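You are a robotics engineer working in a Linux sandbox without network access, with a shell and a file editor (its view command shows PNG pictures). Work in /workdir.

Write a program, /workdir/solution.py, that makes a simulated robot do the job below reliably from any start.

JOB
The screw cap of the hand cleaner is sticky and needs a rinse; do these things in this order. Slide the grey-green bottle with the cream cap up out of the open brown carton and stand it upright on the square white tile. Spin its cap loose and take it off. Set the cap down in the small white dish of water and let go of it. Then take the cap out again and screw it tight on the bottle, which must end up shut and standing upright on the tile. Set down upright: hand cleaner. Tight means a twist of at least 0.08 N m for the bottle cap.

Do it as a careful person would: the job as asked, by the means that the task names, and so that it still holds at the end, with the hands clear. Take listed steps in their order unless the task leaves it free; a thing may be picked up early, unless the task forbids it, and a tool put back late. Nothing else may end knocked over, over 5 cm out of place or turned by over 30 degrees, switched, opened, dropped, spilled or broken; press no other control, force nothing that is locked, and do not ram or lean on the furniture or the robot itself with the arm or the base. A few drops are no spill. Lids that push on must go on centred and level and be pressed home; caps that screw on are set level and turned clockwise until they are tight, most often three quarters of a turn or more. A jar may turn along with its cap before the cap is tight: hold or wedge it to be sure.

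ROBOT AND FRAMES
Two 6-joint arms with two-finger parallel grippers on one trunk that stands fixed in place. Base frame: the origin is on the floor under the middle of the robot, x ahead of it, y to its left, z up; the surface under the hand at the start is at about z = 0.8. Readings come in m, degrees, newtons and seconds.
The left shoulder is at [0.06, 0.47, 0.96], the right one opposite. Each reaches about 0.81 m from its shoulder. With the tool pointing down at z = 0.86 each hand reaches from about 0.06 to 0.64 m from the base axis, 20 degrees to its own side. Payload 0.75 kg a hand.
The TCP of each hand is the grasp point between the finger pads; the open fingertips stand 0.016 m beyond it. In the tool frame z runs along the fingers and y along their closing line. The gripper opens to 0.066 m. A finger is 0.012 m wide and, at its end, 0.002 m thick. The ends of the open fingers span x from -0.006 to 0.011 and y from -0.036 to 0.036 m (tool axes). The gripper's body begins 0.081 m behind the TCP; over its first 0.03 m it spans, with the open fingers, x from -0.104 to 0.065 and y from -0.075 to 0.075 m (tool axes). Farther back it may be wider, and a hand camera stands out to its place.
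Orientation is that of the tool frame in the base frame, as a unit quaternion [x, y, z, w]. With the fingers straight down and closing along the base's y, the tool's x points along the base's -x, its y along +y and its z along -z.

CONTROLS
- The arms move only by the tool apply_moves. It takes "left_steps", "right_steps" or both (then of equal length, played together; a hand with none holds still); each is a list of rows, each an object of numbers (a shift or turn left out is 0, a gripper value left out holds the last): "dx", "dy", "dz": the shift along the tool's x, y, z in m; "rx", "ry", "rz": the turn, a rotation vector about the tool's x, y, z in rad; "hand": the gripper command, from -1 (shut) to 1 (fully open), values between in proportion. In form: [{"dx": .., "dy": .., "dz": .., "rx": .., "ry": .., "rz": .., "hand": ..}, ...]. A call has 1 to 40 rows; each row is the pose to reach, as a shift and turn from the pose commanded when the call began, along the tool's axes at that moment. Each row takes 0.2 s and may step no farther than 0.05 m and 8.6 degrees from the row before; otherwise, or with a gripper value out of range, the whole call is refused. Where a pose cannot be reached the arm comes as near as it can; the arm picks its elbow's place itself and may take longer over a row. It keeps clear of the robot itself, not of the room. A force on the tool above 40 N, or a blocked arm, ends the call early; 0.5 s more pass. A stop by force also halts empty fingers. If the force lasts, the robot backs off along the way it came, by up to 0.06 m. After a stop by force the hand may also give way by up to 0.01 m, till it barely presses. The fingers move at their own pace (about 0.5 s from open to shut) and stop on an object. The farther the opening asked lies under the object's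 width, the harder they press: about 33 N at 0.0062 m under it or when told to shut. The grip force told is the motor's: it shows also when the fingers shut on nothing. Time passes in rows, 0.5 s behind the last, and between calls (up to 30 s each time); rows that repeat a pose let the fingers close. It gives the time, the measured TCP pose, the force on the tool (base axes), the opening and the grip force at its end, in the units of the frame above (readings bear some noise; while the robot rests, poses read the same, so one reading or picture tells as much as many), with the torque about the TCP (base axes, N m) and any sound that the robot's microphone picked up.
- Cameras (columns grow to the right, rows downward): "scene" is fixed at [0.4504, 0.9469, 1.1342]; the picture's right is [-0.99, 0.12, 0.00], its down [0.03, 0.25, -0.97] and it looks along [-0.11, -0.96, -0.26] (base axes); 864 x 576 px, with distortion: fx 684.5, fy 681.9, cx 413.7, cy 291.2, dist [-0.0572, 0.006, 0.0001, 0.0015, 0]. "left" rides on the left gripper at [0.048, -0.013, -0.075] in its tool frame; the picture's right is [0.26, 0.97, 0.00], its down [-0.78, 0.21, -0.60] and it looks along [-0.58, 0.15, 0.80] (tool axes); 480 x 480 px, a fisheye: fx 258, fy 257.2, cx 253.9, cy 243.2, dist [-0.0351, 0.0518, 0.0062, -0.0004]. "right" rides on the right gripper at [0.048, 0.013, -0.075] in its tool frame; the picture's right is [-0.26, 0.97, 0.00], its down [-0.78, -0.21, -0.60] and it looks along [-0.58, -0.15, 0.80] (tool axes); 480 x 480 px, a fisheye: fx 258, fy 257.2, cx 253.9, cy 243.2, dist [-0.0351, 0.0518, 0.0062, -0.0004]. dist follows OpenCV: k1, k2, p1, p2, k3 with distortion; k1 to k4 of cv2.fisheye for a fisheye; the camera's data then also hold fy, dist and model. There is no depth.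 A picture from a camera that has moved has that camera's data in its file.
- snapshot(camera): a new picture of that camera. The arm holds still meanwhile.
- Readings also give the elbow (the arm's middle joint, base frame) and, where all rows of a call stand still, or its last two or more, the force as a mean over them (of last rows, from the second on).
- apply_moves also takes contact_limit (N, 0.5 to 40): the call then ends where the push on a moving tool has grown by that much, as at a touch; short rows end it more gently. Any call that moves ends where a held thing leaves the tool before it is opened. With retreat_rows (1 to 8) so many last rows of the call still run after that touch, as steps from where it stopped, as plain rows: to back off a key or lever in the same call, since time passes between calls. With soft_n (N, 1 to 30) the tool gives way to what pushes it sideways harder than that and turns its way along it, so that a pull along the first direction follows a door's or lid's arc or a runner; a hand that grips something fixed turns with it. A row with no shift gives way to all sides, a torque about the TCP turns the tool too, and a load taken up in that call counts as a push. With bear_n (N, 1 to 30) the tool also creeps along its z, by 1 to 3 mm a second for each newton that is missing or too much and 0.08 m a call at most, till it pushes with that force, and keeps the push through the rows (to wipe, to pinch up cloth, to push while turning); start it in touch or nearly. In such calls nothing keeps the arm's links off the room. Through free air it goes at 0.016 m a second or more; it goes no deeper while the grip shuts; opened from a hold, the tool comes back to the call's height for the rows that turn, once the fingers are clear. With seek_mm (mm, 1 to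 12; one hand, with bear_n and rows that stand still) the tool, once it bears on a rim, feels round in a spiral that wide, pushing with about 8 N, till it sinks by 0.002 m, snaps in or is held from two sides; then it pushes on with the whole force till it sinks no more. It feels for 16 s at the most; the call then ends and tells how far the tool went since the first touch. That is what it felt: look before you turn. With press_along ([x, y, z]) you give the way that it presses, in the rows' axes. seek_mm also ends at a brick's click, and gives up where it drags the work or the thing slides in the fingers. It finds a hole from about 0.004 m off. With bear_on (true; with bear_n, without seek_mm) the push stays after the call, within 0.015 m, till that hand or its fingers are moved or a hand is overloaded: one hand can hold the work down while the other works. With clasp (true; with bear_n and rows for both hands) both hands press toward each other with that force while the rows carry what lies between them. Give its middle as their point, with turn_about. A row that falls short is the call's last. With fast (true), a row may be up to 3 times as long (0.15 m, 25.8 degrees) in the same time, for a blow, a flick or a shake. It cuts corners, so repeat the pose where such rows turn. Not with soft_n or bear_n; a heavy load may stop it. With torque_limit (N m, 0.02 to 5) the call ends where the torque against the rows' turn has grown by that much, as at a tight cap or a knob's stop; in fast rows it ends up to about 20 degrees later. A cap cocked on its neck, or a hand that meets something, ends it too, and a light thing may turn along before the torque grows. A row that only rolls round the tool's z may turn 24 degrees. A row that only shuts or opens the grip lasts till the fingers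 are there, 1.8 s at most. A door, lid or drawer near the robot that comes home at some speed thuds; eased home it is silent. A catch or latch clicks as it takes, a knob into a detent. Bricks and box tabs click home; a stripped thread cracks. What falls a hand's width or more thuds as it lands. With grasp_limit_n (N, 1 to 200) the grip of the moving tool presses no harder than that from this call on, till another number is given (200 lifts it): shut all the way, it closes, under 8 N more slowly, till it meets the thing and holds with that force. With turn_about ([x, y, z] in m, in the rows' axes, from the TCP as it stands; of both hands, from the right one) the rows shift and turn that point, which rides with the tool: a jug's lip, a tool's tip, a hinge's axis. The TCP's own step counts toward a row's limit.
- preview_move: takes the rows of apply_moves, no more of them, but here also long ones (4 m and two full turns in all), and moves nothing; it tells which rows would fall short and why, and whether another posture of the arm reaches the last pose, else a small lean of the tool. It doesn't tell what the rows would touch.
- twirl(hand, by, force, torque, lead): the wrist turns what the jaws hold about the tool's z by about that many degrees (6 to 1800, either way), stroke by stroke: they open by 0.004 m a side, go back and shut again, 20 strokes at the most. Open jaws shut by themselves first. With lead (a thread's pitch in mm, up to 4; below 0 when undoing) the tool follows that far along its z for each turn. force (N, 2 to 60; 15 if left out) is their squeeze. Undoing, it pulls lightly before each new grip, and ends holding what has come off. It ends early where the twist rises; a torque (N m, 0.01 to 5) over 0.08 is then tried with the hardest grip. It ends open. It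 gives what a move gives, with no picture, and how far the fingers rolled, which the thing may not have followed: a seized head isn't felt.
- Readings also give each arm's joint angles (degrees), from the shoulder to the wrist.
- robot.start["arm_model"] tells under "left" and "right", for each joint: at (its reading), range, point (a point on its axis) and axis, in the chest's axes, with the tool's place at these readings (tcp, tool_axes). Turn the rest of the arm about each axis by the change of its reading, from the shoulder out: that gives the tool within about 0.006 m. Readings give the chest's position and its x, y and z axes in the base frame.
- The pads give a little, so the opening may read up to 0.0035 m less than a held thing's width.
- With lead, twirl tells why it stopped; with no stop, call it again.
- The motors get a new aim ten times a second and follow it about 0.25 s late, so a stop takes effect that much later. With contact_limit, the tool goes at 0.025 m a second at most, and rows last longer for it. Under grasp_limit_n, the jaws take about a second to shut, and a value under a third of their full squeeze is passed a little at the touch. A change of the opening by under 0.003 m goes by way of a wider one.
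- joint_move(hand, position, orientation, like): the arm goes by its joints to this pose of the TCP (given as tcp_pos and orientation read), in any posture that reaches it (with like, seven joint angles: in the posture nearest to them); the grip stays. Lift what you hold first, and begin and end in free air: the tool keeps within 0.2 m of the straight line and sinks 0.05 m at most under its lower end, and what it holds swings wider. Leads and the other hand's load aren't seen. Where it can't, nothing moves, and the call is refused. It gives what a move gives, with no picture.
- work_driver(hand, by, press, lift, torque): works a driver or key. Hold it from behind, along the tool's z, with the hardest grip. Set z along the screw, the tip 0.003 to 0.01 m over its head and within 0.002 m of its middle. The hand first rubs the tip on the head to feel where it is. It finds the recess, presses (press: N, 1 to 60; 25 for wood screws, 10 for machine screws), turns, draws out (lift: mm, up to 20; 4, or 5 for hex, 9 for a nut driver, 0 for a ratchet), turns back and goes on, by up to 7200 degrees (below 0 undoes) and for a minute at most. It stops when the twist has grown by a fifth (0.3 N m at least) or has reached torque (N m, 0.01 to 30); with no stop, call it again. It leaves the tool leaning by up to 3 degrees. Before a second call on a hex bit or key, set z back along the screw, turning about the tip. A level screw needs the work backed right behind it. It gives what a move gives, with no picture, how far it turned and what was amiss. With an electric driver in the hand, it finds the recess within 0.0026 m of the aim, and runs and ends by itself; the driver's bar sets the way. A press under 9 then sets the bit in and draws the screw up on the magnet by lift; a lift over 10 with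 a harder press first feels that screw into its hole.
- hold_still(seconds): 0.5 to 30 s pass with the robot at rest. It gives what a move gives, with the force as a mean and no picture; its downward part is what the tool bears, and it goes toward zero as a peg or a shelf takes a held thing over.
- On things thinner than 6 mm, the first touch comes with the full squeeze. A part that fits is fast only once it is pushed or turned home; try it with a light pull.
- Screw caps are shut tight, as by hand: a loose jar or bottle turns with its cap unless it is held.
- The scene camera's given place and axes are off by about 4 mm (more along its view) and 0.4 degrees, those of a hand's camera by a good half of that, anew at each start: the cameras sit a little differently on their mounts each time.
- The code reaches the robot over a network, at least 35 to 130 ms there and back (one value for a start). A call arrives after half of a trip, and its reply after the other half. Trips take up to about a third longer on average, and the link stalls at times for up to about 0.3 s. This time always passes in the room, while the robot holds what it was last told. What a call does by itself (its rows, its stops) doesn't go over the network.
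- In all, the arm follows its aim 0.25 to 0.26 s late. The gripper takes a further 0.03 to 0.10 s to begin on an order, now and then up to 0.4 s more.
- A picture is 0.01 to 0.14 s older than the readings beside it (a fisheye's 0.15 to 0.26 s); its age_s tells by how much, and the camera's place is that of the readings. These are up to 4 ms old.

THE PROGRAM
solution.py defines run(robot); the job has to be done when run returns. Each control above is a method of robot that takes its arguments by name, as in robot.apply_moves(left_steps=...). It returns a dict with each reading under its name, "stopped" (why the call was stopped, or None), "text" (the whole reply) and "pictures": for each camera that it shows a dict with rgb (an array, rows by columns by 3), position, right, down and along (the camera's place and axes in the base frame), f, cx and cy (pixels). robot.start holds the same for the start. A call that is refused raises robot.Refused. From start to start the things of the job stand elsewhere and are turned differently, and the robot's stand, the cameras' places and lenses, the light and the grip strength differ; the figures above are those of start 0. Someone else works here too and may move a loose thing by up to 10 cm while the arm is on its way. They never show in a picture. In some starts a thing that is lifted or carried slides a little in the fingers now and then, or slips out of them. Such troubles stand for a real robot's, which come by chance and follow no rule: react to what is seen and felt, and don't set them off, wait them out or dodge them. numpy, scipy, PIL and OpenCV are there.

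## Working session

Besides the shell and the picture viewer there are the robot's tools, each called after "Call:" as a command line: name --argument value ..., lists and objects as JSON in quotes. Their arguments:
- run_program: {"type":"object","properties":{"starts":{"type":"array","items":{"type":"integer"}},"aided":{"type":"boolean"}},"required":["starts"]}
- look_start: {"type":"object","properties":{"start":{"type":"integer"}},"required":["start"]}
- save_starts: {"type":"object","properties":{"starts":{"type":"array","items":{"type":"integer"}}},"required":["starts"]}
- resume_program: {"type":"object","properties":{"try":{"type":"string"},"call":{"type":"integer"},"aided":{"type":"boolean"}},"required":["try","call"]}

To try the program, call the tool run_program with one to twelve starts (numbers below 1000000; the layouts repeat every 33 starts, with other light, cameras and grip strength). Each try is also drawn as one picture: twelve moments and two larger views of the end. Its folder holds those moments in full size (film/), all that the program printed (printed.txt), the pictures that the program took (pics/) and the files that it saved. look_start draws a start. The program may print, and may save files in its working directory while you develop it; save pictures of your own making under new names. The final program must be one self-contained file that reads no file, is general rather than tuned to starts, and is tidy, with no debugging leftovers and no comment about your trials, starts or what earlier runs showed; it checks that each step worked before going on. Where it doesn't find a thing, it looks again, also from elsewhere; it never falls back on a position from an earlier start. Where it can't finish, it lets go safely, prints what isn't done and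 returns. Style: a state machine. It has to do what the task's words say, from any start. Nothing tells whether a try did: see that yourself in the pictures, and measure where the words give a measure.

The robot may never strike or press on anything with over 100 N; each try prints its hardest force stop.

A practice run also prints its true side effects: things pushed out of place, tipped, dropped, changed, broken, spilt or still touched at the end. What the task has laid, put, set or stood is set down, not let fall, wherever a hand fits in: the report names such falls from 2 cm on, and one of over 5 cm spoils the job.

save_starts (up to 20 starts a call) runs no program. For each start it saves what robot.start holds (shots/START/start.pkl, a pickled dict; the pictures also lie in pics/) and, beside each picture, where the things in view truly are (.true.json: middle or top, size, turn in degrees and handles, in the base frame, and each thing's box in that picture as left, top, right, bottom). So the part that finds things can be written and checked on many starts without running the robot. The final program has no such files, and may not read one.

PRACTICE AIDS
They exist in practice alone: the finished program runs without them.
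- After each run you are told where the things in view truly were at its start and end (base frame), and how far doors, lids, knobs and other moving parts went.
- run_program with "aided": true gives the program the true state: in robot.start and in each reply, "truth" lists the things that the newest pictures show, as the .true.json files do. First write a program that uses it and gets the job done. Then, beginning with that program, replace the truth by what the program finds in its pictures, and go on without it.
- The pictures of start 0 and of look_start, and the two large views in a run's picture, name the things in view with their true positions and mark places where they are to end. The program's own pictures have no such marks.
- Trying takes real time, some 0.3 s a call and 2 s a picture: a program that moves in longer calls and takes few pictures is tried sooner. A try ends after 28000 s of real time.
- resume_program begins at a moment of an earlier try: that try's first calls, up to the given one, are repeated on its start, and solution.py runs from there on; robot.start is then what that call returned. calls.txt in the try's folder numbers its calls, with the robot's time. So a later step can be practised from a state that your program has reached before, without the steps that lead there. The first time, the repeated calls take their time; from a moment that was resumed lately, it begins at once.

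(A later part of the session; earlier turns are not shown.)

View /workdir/v/a.jpg

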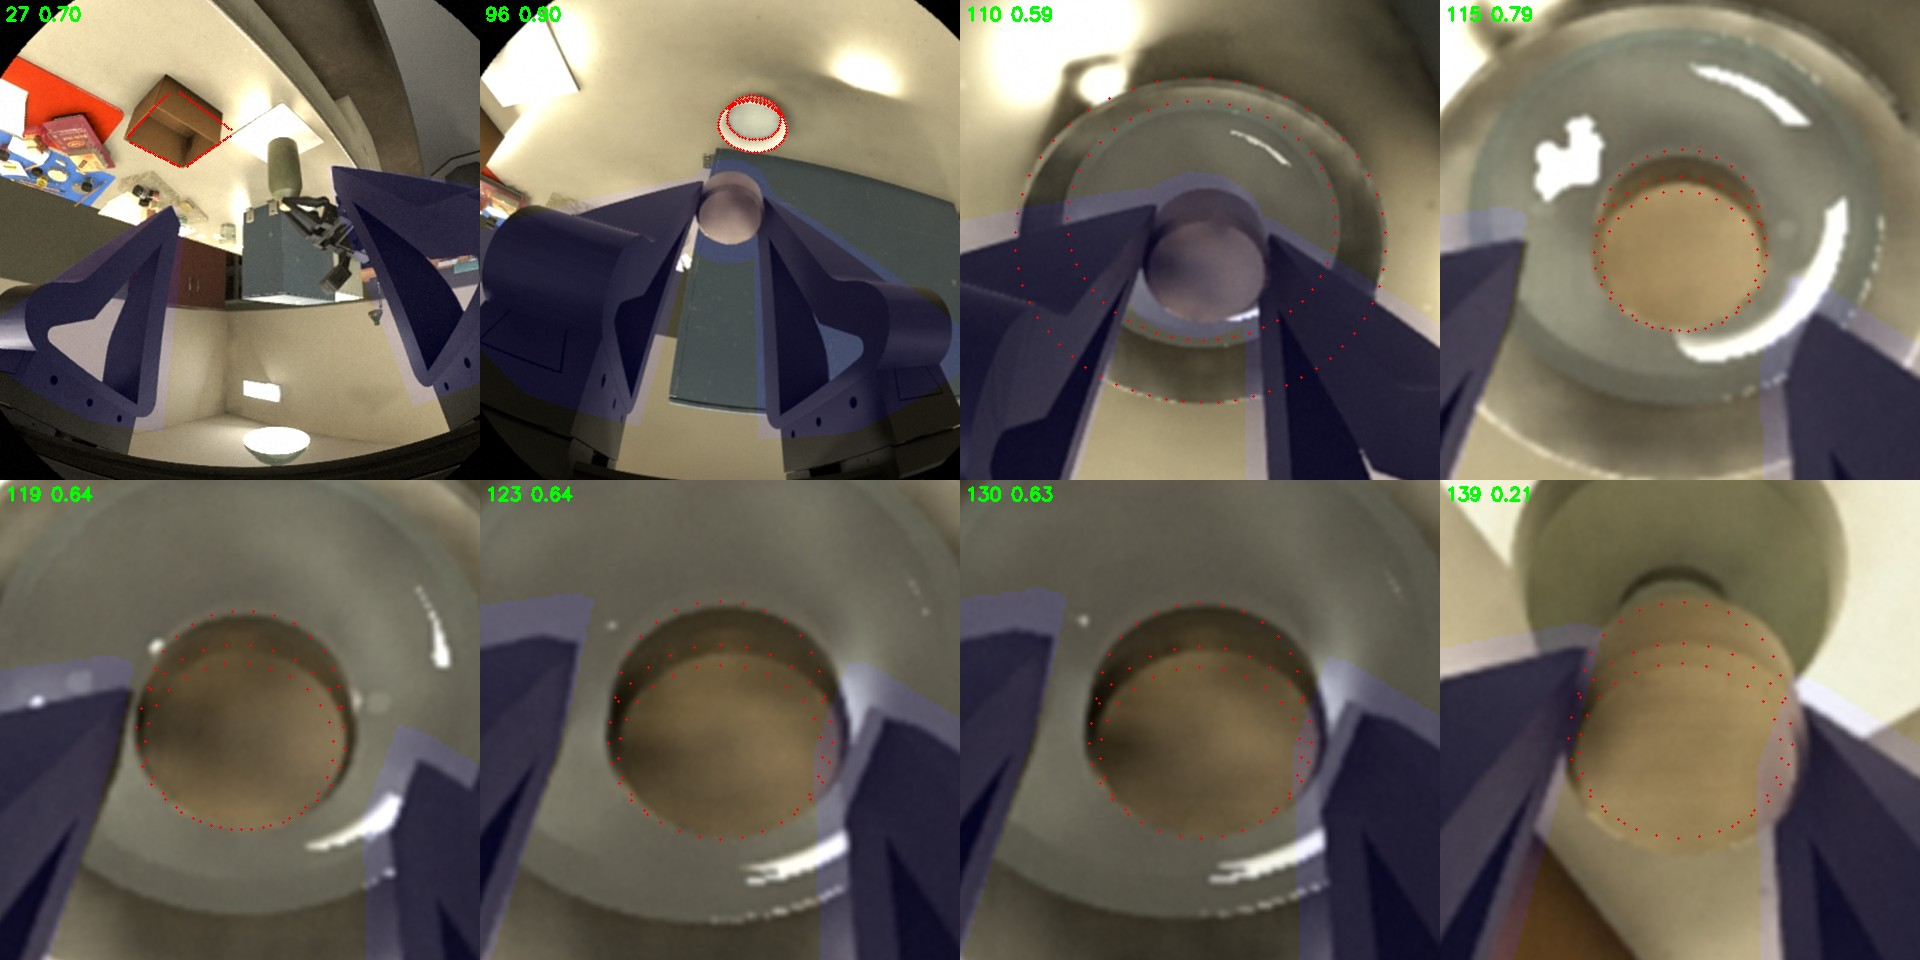

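```bash
cd /workdir/dev && cat build.sh && cat p0_head.py p1_vision.py
```

```text
#!/bin/bash
cd /workdir/dev
if [ "$1" = final ]; then cat p0_head.py p1_vision.py p2_arm.py p3_job.py | grep -v '#dev$' > ../solution.py
else cat p0_head.py p1_vision.py p2_arm.py p9_dev.py p3_job.py > ../solution.py; fi
python -m py_compile ../solution.py && wc -l ../solution.py
"""Rinses the screw cap of the hand cleaner.

The left hand does the work, guided by its own camera: each thing is found by laying a model of its
outline on the picture's edges. The bottle is kept from turning by pressing it onto the tile while the
cap is twisted. The right hand only watches the tile.
"""
import cv2
import numpy as np
from scipy.spatial.transform import Rotation

UP = np.array([0.0, 0.0, 1.0])


def unit(vectors):
    return vectors / np.maximum(np.linalg.norm(vectors, axis=-1, keepdims=True), 1e-9)


def turn(vector):
    return Rotation.from_rotvec(vector).as_matrix()


def rotvec(matrix):
    return Rotation.from_matrix(matrix).as_rotvec()


def spin(degrees, axis=UP):
    return turn(np.radians(degrees) * axis)


def wrap(degrees):
    return (degrees + 180) % 360 - 180


def angle_between(a, b):
    return np.degrees(np.arccos(np.clip(unit(a) @ unit(b), -1, 1)))


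def align(a, b):
    """The smallest turn that takes direction a to direction b."""
    return spin(angle_between(a, b), unit(np.cross(a, b)))


def tool_axes(heading, lean):
    """Tool frame that closes level and points down, leaned toward the heading (degrees)."""
    return spin(heading) @ turn([0, -np.radians(lean), 0]) @ np.diag([-1.0, 1.0, -1.0])


OPPONENT = np.float32([[0.33, 2.0, 0.6], [0.33, -2.0, 0.6], [0.33, 0.0, -1.2]])
FINGER = np.array([[-0.002, -0.001, 0.017], [0.0105, -0.001, 0.017], [-0.002, 0.002, 0.017], [0.0105, 0.002, 0.017],
                   [-0.028, 0.005, -0.06], [0.03, 0.005, -0.06], [-0.028, 0.04, -0.06], [0.025, 0.04, -0.06]])


class Picture:
    """A camera picture with its lens, its edges and a mask of the pixels that nothing near hides."""

    def __init__(self, data, mount=np.zeros(3)):
        self.data = data
        self.axes = np.array([data["right"], data["down"], data["along"]])
        self.eye = np.array(data["position"]) + mount @ self.axes
        self.rgb = cv2.GaussianBlur(np.float32(data["rgb"]), (0, 0), 0.7)
        self.colour = self.rgb @ OPPONENT
        self.free = np.ones(self.rgb.shape[:2], np.uint8)
        self.fields = {}

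    def project(self, points):
        x, y, z = np.moveaxis((points - self.eye) @ self.axes.T, -1, 0)
        k = self.data["dist"]
        if self.data["model"] == "fisheye":
            radius = np.hypot(x, y)
            angle = np.arctan2(radius, z)
            gain = angle * np.polyval([*k[3::-1], 1], np.minimum(angle, 1.3) ** 2) / np.maximum(radius, 1e-9)
            u, v = x * gain, y * gain
        else:
            a, b = x / np.maximum(z, 0.01), y / np.maximum(z, 0.01)
            square = np.minimum(a * a + b * b, 1.5)
            gain = np.polyval([k[4], k[1], k[0], 1], square)
            u = a * gain + 2 * k[2] * a * b + k[3] * (square + 2 * a * a)
            v = b * gain + 2 * k[3] * a * b + k[2] * (square + 2 * b * b)
        return np.stack([u * self.data["f"] + self.data["cx"], v * self.data["fy"] + self.data["cy"]], -1)

    def ground(self, pixels, point, normal):
        """Where the rays of these pixels meet a plane; rays that miss it are left out."""
        flat = (pixels - [self.data["cx"], self.data["cy"]]) / [self.data["f"], self.data["fy"]]
        angles = np.linspace(0, 1.3, 60)
        side = self.project(self.eye + np.c_[np.sin(angles), 0 * angles, np.cos(angles)] @ self.axes)
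        angle = np.interp(np.linalg.norm(flat, axis=1), (side[:, 0] - self.data["cx"]) / self.data["f"], angles)
        rays = np.c_[unit(flat) * np.sin(angle)[:, None], np.cos(angle)] @ self.axes
        rays = rays[rays @ normal < -0.05]
        return self.eye + rays * ((point - self.eye) @ normal / (rays @ normal))[:, None]

    def hide(self, corners):
        """Masks the convex body with these corners."""
        share = np.linspace(0, 1, 6)[:, None, None, None]
        pixels = self.project(share * corners[:, None] + (1 - share) * corners).reshape(-1, 2)
        cv2.fillConvexPoly(self.free, cv2.convexHull(np.int32(np.round(pixels))), 0)
        self.fields = {}

    @staticmethod
    def sample(image, pixels):
        pixels = np.float32(pixels if pixels.ndim == 3 else pixels[None])
        return cv2.remap(image, pixels, None, cv2.INTER_LINEAR, borderValue=0)

    def field(self, blur):
        """Edge directions as doubled angles, of length near 1 on a clear edge."""
        if blur not in self.fields:
            smooth = cv2.GaussianBlur(self.colour, (0, 0), 0.8)
            gx, gy = cv2.Sobel(smooth, -1, 1, 0, scale=1 / 8), cv2.Sobel(smooth, -1, 0, 1, scale=1 / 8)
            xx, yy, xy = (gx * gx).sum(2), (gy * gy).sum(2), (gx * gy).sum(2)
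            field = np.dstack([xx - yy, 2 * xy]) * (self.free / (xx + yy + 12))[..., None]
            self.fields[blur] = cv2.GaussianBlur(np.float32(field), (0, 0), blur) if blur else np.float32(field)
        return self.fields[blur]

    def trace(self, points, tangents):
        """Pixels of outline points and the outline's normals there."""
        pixels = self.project(points)
        along = unit(self.project(points + 1e-4 * tangents) - pixels)
        return pixels, np.stack([-along[..., 1], along[..., 0]], -1)


class Lathe:
    """A turned shape, given as (radius, height, weight of the crease there) from the bottom up."""

    def __init__(self, profile, solid=True):
        self.profile, self.solid, self.least = np.array(profile, float), solid, 0.5

    def outline(self, eye):
        """Points, tangents and weights of the edges that show from the eye, all in the shape's frame."""
        r, z, crease = self.profile.T
        out, up, distance, bearing = np.diff(z), -np.diff(r), np.hypot(*eye[:2]), np.arctan2(eye[1], eye[0])
        level = out * r[1:] - up * (eye[2] - z[1:])
        edges = []
        for k in range(1, len(r) - 1):
            angles = np.linspace(0, 2 * np.pi, int(16 + 1100 * r[k]), endpoint=False)
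            below, above = (out[j] * distance * np.cos(angles) > level[j] for j in (k - 1, k))
            weights = np.where(below != above, 1.0, below * crease[k])
            edges += [(r[k], z[k], a, 0, 0, w) for a, w in zip(angles, weights) if w > 0]
        for k in np.flatnonzero(np.abs(level) < np.abs(out) * distance):
            grazing, side = np.arccos(level[k] / (out[k] * distance)), distance / np.hypot(distance, eye[2] - z[k])
            count = int(np.hypot(side * out[k], up[k]) / 0.003)
            edges += [(r[k] - f * up[k], z[k] + f * out[k], a, -up[k], out[k], 1)
                      for f in (np.arange(count) + 0.5) / max(count, 1) for a in (grazing, -grazing)]
        radius, height, angle, flare, rise, weights = np.array(edges).T
        cos, sin, level = np.cos(angle + bearing), np.sin(angle + bearing), rise == 0
        points = np.c_[radius * cos, radius * sin, height]
        tangents = unit(np.c_[flare * cos - level * sin, flare * sin + level * cos, rise])
        if self.solid:
            rays = points + unit(eye - points) * np.arange(0.002, 0.12, 0.002)[:, None, None]
            weights *= (np.hypot(rays[..., 0], rays[..., 1]) > np.interp(rays[..., 2], z, r) - 0.0003).all(0)
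        return points[weights > 0], tangents[weights > 0], weights[weights > 0]


class Wire:
    """A shape of straight edges, each given by its two ends."""

    def __init__(self, segments, spacing):
        rows = [(a + f * (b - a), unit(b - a)) for a, b in np.array(segments, float)
                for f in np.linspace(0.08, 0.92, max(2, int(np.linalg.norm(b - a) / spacing)))]
        (self.points, self.tangents), self.least = np.array(rows).transpose(1, 0, 2), 0.8

    def outline(self, eye):
        return self.points, self.tangents, np.ones(len(self.points))


def agreement(picture, shape, pos, rot, changes, blur):
    """How well the outline lies on edges, for each change (shift, turn) of the pose."""
    points, tangents, weights = shape.outline((picture.eye - pos) @ rot)
    turns = (turn(changes[:, 3:]) @ rot).transpose(0, 2, 1)
    pixels, normals = picture.trace(points @ turns + (pos + changes[:, :3])[:, None], tangents @ turns)
    field, (nx, ny) = picture.sample(picture.field(blur), pixels), np.moveaxis(normals, -1, 0)
    shown = picture.sample(picture.free, pixels) @ weights
    return (field[..., 0] * (nx * nx - ny * ny) + field[..., 1] * 2 * nx * ny) @ weights / np.maximum(shown, shape.least * weights.sum())


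def refine(picture, shape, pos, rot, prior, spread, spans=(6, 4, 3, 2, 2, 2)):
    """Draws the outline onto the nearest edges; the prior pose holds it within about the spread."""
    for span in spans:
        points, tangents, weights = shape.outline((picture.eye - pos) @ rot)
        arms = points @ rot.T
        pixels, normals = picture.trace(arms + pos, tangents @ rot.T)
        steps = np.arange(-span - 1, span + 1.1, 0.5)
        across = pixels[:, None] + steps[:, None] * normals[:, None]
        sideways = normals[:, None, ::-1] * [-1, 1]
        colours = sum(picture.sample(picture.colour, across + k * sideways) for k in (-1.5, 0, 1.5)) / 3
        strength = np.linalg.norm(colours[:, 2:] - colours[:, :-2], axis=2)
        left, mid, right = strength[:, :-2], strength[:, 1:-1], strength[:, 2:]
        peaks = np.sqrt(mid) * (mid >= left) * (mid >= right) * picture.sample(picture.free, across)[:, 2:-2]
        pick = np.arange(len(peaks)), (peaks * np.exp(-0.5 * (steps[2:-2] / (0.7 * span)) ** 2)).argmax(1)
        misses = steps[2:-2][pick[1]] + 0.25 * (right - left)[pick] / np.maximum((2 * mid - left - right)[pick], 1e-6)
        weights = weights * peaks[pick] ** 4 / (peaks[pick] ** 4 + 25)
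        slopes = np.stack([((picture.project(arms + pos + 1e-4 * e) - pixels) * normals).sum(1) / 1e-4 for e in np.eye(3)], 1)
        slopes, misses = np.c_[slopes, np.cross(arms, slopes)], np.where(weights > 0, misses, 0)
        drift, change = np.r_[pos - prior[0], rotvec(rot @ prior[1].T)], np.zeros(6)
        for _ in range(4):
            trust = 0.5 * weights / (1 + ((misses - slopes @ change) / (0.3 * span)) ** 2)
            change = np.linalg.solve(slopes.T * trust @ slopes + np.diag(spread ** -2.0), slopes.T * trust @ misses - drift / spread ** 2)
        pos, rot = pos + change[:3], turn(change[3:]) @ rot
    return pos, rot


def locate(picture, shape, pos, rot, shift, tilt, twist=0.1, draws=2500):
    """Best pose of the shape within about this shift (m) and tilt (degrees) of the guess, and its score."""
    spread, random = np.r_[np.ones(3) * shift, np.radians([tilt, tilt, twist])], np.random.default_rng(0)
    changes = random.normal(size=(draws, 6)) * spread
    for blur, jitter in ((3.5, 0.25), (2.0, 0.1), (1.0, 0)):
        scores = agreement(picture, shape, pos, rot, changes, blur)
        best = changes[np.argsort(-scores)[:24]]
        changes = np.vstack([best, np.repeat(best, draws // 60, 0) + random.normal(size=(draws // 60 * 24, 6)) * spread * jitter])
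    poses = [refine(picture, shape, pos + c[:3], turn(c[3:]) @ rot, (pos, rot), spread) for c in best[:12:3]]
    scores = [agreement(picture, shape, *pose, np.zeros((1, 6)), 0)[0] for pose in poses]
    return *poses[int(np.argmax(scores))], max(scores)


def search(picture, shape, low, high, twist=0.0):
    """Poses of an upright shape between two corners of the table, each with its score, the best first."""
    random, hits = np.random.default_rng(0), []
    cells = np.stack(np.meshgrid(*(np.arange(a + 0.03, b + 0.03, 0.06) for a, b in zip(low[:2], high[:2])), low[2]), -1).reshape(-1, 3)
    for cell in cells[picture.sample(cv2.dilate(picture.free, np.ones((25, 25))), picture.project(cells))[0] > 0]:
        changes = random.uniform(-1, 1, (700, 6)) * [0.032, 0.032, 0.008, 0, 0, np.radians(twist)]
        scores = agreement(picture, shape, cell, np.eye(3), changes, 2.0)
        hits.append((scores.max(), cell + changes[scores.argmax(), :3], turn(changes[scores.argmax(), 3:])))
    hits.sort(key=lambda hit: -hit[0])
    return sorted((locate(picture, shape, pos, rot, 0.008, 1.5, 0.1 + twist / 8, 900) for _, pos, rot in hits[:6]), key=lambda fit: -fit[2])


BODY_PROFILE = [(0.031, -0.062, 0), (0.031, -0.0343, 0), (0.0252, -0.0171, 0.7), (0.0098, -0.0081, 0)]
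CAP_PROFILE = [(0.0098, -0.0076, 0), (0.0126, -0.0076, 0), (0.0126, 0.0053, 0.4), (0.0112, 0.0075, 0.5), (0, 0.0075, 0)]
BOTTLE = Lathe(BODY_PROFILE + CAP_PROFILE)
BODY = Lathe(BODY_PROFILE + [(0, -0.0081, 0)])
CAP = Lathe(CAP_PROFILE)
DISH = Lathe([(0, 0, 0), (0.02, 0, 0), (0.0295, 0.007, 0), (0.0357, 0.027, 1), (0.0345, 0.027, 0), (0.029, 0.0123, 0.8),
              (0, 0.0123, 0)], solid=False)
SQUARE = 0.075 * np.array([[1, 1, 0], [-1, 1, 0], [-1, -1, 0], [1, -1, 0]])
TILE = Wire(np.stack([SQUARE, np.roll(SQUARE, 1, 0)], 1), 0.007)
FINGER_EDGES = np.array([[(-0.001, 0, 0.016), (-0.0132, 0.003, -0.02)], [(-0.001, 0, 0.016), (0.0092, 0, 0.016)],
                         [(0.0092, 0.0002, 0.016), (0.0137, 0.0116, -0.008)]])
CAP_HULL = np.array([(0.0145 * np.cos(a), 0.0145 * np.sin(a), z) for a in np.arange(12) * np.pi / 6 for z in (-0.009, 0.009)])
```

```bash
cd /workdir/dev && cat p2_arm.py p9_dev.py
```

```text
JOINTS = [0, 1, 3, 4, 5, 6]
STIFFNESS = np.array([4.0, 3.6, 4.0, 1.0, 1.0, 1.0])
ROW_KEYS = ("dx", "dy", "dz", "rx", "ry", "rz")
WRIST_TO_TCP, REACH = 0.2, 0.594


class Link:
    """The robot, with its latest readings."""

    def __init__(self, robot):
        self.robot, self.reading = robot, robot.start

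    def call(self, name, **args):
        self.reading = getattr(self.robot, name)(**args)
        DEV.call(name, self.reading)  #dev
        return self.reading

    def snapshot(self, camera):
        reply = self.robot.snapshot(camera=camera)
        DEV.snap(camera, reply)  #dev
        return reply["pictures"][camera]


class Arm:
    def __init__(self, link, side):
        self.link, self.side = link, side
        start = link.robot.start
        model, chest, axes = start["arm_model"][side], np.array(start["chest position"]), np.array(start["chest axes"])
        self.zero = np.array(model["at"])[JOINTS]
        self.points = np.array(model["point"])[JOINTS] @ axes + chest
        self.axes = np.array(model["axis"])[JOINTS] @ axes
        self.axes /= np.linalg.norm(self.axes, axis=1)[:, None]
        self.home = np.array(model["tcp"]) @ axes + chest, turn(rotvec((np.array(model["tool_axes"]) @ axes).T))
        self.shoulder = self.points[1]
        self.lag, self.aim = np.zeros(6), None

    def read(self, name): return self.link.reading[f"{self.side}_{name}"]
    @property
    def pos(self): return np.array(self.read("tcp_pos"))
    @property
    def rot(self): return Rotation.from_quat(self.read("orientation")).as_matrix()
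    @property
    def joints(self): return self.inverse(self.pos, self.rot, np.array(self.read("joint angles"))[JOINTS])
    def azimuth(self, p): return np.degrees(np.arctan2(p[1] - self.shoulder[1], p[0] - self.shoulder[0]))
    def frame(self, p, lean): return tool_axes(self.azimuth(p), lean)
    def stretch(self, p, R): return np.linalg.norm(p - WRIST_TO_TCP * R[:, 2] - self.shoulder)
    def heading(self, R): return np.degrees(np.arctan2(-R[0, 1], R[1, 1]))

    def dead_band(self, p, R):
        wrist = p - WRIST_TO_TCP * R[:, 2] - self.shoulder
        return np.array([0.14, 0.35 + 1.8 * np.hypot(*wrist[:2]), 0.24, 0.0, 0.18, 0.0])

    def forward(self, q):
        R, t, axes, points = np.eye(3), np.zeros(3), [], []
        for axis, point, step in zip(self.axes, self.points, turn(self.axes * np.radians(q - self.zero)[:, None])):
            axes.append(R @ axis)
            points.append(R @ point + t)
            t, R = t + R @ (point - step @ point), R @ step
        p = R @ self.home[0] + t
        return p, R @ self.home[1], np.vstack([np.cross(axes, p - np.array(points)).T, WRIST_TO_TCP * np.array(axes).T])

    def inverse(self, p, R, q):
        for _ in range(5):
            p0, R0, J = self.forward(q)
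            q = q + np.degrees(np.linalg.solve(J.T @ J + 1e-4 * np.eye(6), J.T @ np.r_[p - p0, WRIST_TO_TCP * rotvec(R @ R0.T)]))
        return q

    def row(self, base, p, R, q, lead):
        """The row that asks for a pose with the joints led by some degrees, and the pose thus commanded."""
        plain_p, plain_R, _ = self.forward(q)
        lead_p, lead_R, _ = self.forward(q + lead)
        aim = p + lead_p - plain_p, lead_R @ plain_R.T @ R
        step = np.r_[base[1].T @ (aim[0] - base[0]), rotvec(base[1].T @ aim[1])]
        return dict(zip(ROW_KEYS, map(float, step))), aim

    def move(self, p, R, step=0.02, swing=6.0, grip=None, rest=2, **options):
        p0, R0, q = self.pos, self.rot, self.joints
        shift, swung = np.asarray(p) - p0, rotvec(R @ R0.T)
        count = int(np.clip(np.ceil(max(np.linalg.norm(shift) / step, np.degrees(np.linalg.norm(swung)) / swing)), 2, 40 - rest))
        base, lag, rows = self.forward(q + self.lag)[:2], self.lag.copy(), []
        for k in range(1, count + 1):
            way_p, way_R = p0 + shift * k / count, turn(swung * k / count) @ R0
            before, q = q, self.inverse(way_p, way_R, q)
            way, band = np.sign(q - before), self.dead_band(way_p, way_R)
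            lag += way * np.clip(band - way * lag, 0, 1.4) * np.clip(np.abs(q - before) * count / 0.06 - 0.5, 0, 1)
            rows.append(self.row(base, way_p, way_R, q, lag)[0])
            if grip is not None:
                rows[-1]["hand"] = float(grip)
        reply = self.link.call("apply_moves", **{f"{self.side}_steps": rows + rows[-1:] * rest}, **options)
        self.lag = np.clip(q + lag - self.joints, -band, band) * (reply["stopped"] is None)
        return reply

    def travel(self, p, R, **options):
        """A long move; the turn is split so that the wrist rolls the way its range allows."""
        p0, R0 = self.pos, self.rot
        h0, h1 = self.heading(R0), self.heading(R)
        total = wrap(h1 - self.azimuth(p)) + self.azimuth(p) - wrap(h0 - self.azimuth(p0)) - self.azimuth(p0)
        tilt = rotvec(spin(-h1) @ R @ R0.T @ spin(h0))
        legs = int(abs(total) // 100) + 1
        for f in np.arange(1, legs + 1) / legs:
            reply = self.move(p0 + f * (p - p0), spin(h0 + f * total) @ turn(f * tilt) @ spin(-h0) @ R0, **options)
        return reply

    def trim(self, p, R, **options):
        """A small correction that leaves out the sticky shoulder where a slight tilt can stand in for it."""
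        J = self.forward(self.joints)[2]
        weight = np.array([1, 1, 1, 0.05, 0.05, 1])
        A = weight[:, None] * J * [1, 0, 1, 1, 1, 1]
        change = J @ np.linalg.solve(A.T @ A + 1e-6 * np.eye(6), A.T @ (weight * np.r_[p - self.pos, WRIST_TO_TCP * rotvec(R @ self.rot.T)]))
        near = turn(change[3:] / WRIST_TO_TCP) @ self.rot
        if np.degrees(np.linalg.norm(rotvec(near @ R.T))) < 1.0 and np.linalg.norm(self.pos + change[:3] - p) < 0.001:
            return self.move(self.pos + change[:3], near, **options)
        return self.move(p, R, **options)

    def settle(self, p, R, tol=0.001, tries=4, **options):
        for k in range(tries):
            error = (self.pos - p) * [1, 1, 0.6]
            off = np.degrees(np.linalg.norm(rotvec(self.rot @ R.T)))
            if np.linalg.norm(error) < tol and off < 1.3:
                break
            go = self.trim if np.linalg.norm(error) < 0.006 and off < 3 else self.move
            if go(p, R, **options)["stopped"]:
                break

    def anchor(self):
        """Begins a run of open-loop rows from where the tool rests in free air."""
        self.aim = self.forward(self.joints + self.lag)[:2]

    def play(self, poses, **options):
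        """Open-loop rows through (position, frame, share of the push, push in N, grip)."""
        rows, q, base = [], self.joints, self.aim
        for p, R, share, push, grip in poses:
            q = self.inverse(p, R, q)
            lever = -self.forward(q)[2][2]
            pressing = self.dead_band(p, R) * np.clip(lever / 0.1, -1, 1) + push * lever / STIFFNESS
            row, self.aim = self.row(base, p, R, q, self.lag + share * (pressing - self.lag) * [0, 1, 1, 1, 1, 0])
            rows.append({**row, "hand": float(grip)})
        return self.link.call("apply_moves", **{f"{self.side}_steps": rows}, **options)

    def grip(self, value, rows=3, **options):
        return self.link.call("apply_moves", **{f"{self.side}_steps": [{"hand": float(value)}] * rows}, **options)

import pickle, time, traceback; np.set_printoptions(suppress=True, linewidth=200)
class Dev:
    def __init__(self): self.out = open('out.txt', 'w'); self.log = []; self.n = 0; self.T = {}; self.job = None; self.fits = []; self.r = None
    def say(self, *a): print(f'[{self.n}]', *[np.round(x, 1) if isinstance(x, np.ndarray) else round(x, 2) if isinstance(x, float) else x for x in a], file=self.out, flush=True)
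    def truth(self, r):
        for t in r.get('truth', []):
            k = {'hand cleaner bottle': 'bottle', 'bottle cap': 'cap', 'baking tile': 'tile', 'mixing dish': 'dish', 'open carton': 'carton'}.get(t['name'])
            if k and 'centre' in t:
                if k in ('tile', 'dish', 'carton') and k in self.T and np.linalg.norm(np.subtract(t['centre'], self.T[k]['centre'])) > 0.003: self.say('  !!MOVED', k, self.T[k]['centre'], t['centre'])
                self.T[k] = t
    def call(self, name, r):
        self.n += 1; self.r = r; self.log.append((self.n, name, {k: v for k, v in r.items() if k not in ('pictures', 'truth')}))
        x = ' | '.join(t for t in r['text'].split('\n') if not t.startswith(('left', 'right', 'chest', 'time', 'stops so far')))
        if x.strip(): self.say('  !!', x[:260])
    def snap(self, cam, r):
        self.n += 1; self.truth(r); self.log.append((self.n, 'snap ' + cam, dict(truth=dict(self.T))))
    def state(self):
        f = lambda t: f"{np.round(np.array(t['centre']) * 1000).astype(int)} y{t['yaw']:.0f} t{t['tilt']}"
        return ' '.join(k[0].upper() + f(self.T[k]) for k in ('bottle', 'cap') if k in self.T)
    def fit(self, picture, shape, pos, rot, score):
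        name = next((k for k, v in globals().items() if v is shape), None)
        self.fits.append((self.n, name, picture.eye, picture.axes, np.packbits(picture.free), pos, rot, score))
    def save(self): pickle.dump((self.log, self.fits), open('log.pkl', 'wb'))
DEV = Dev(); say = DEV.say
```

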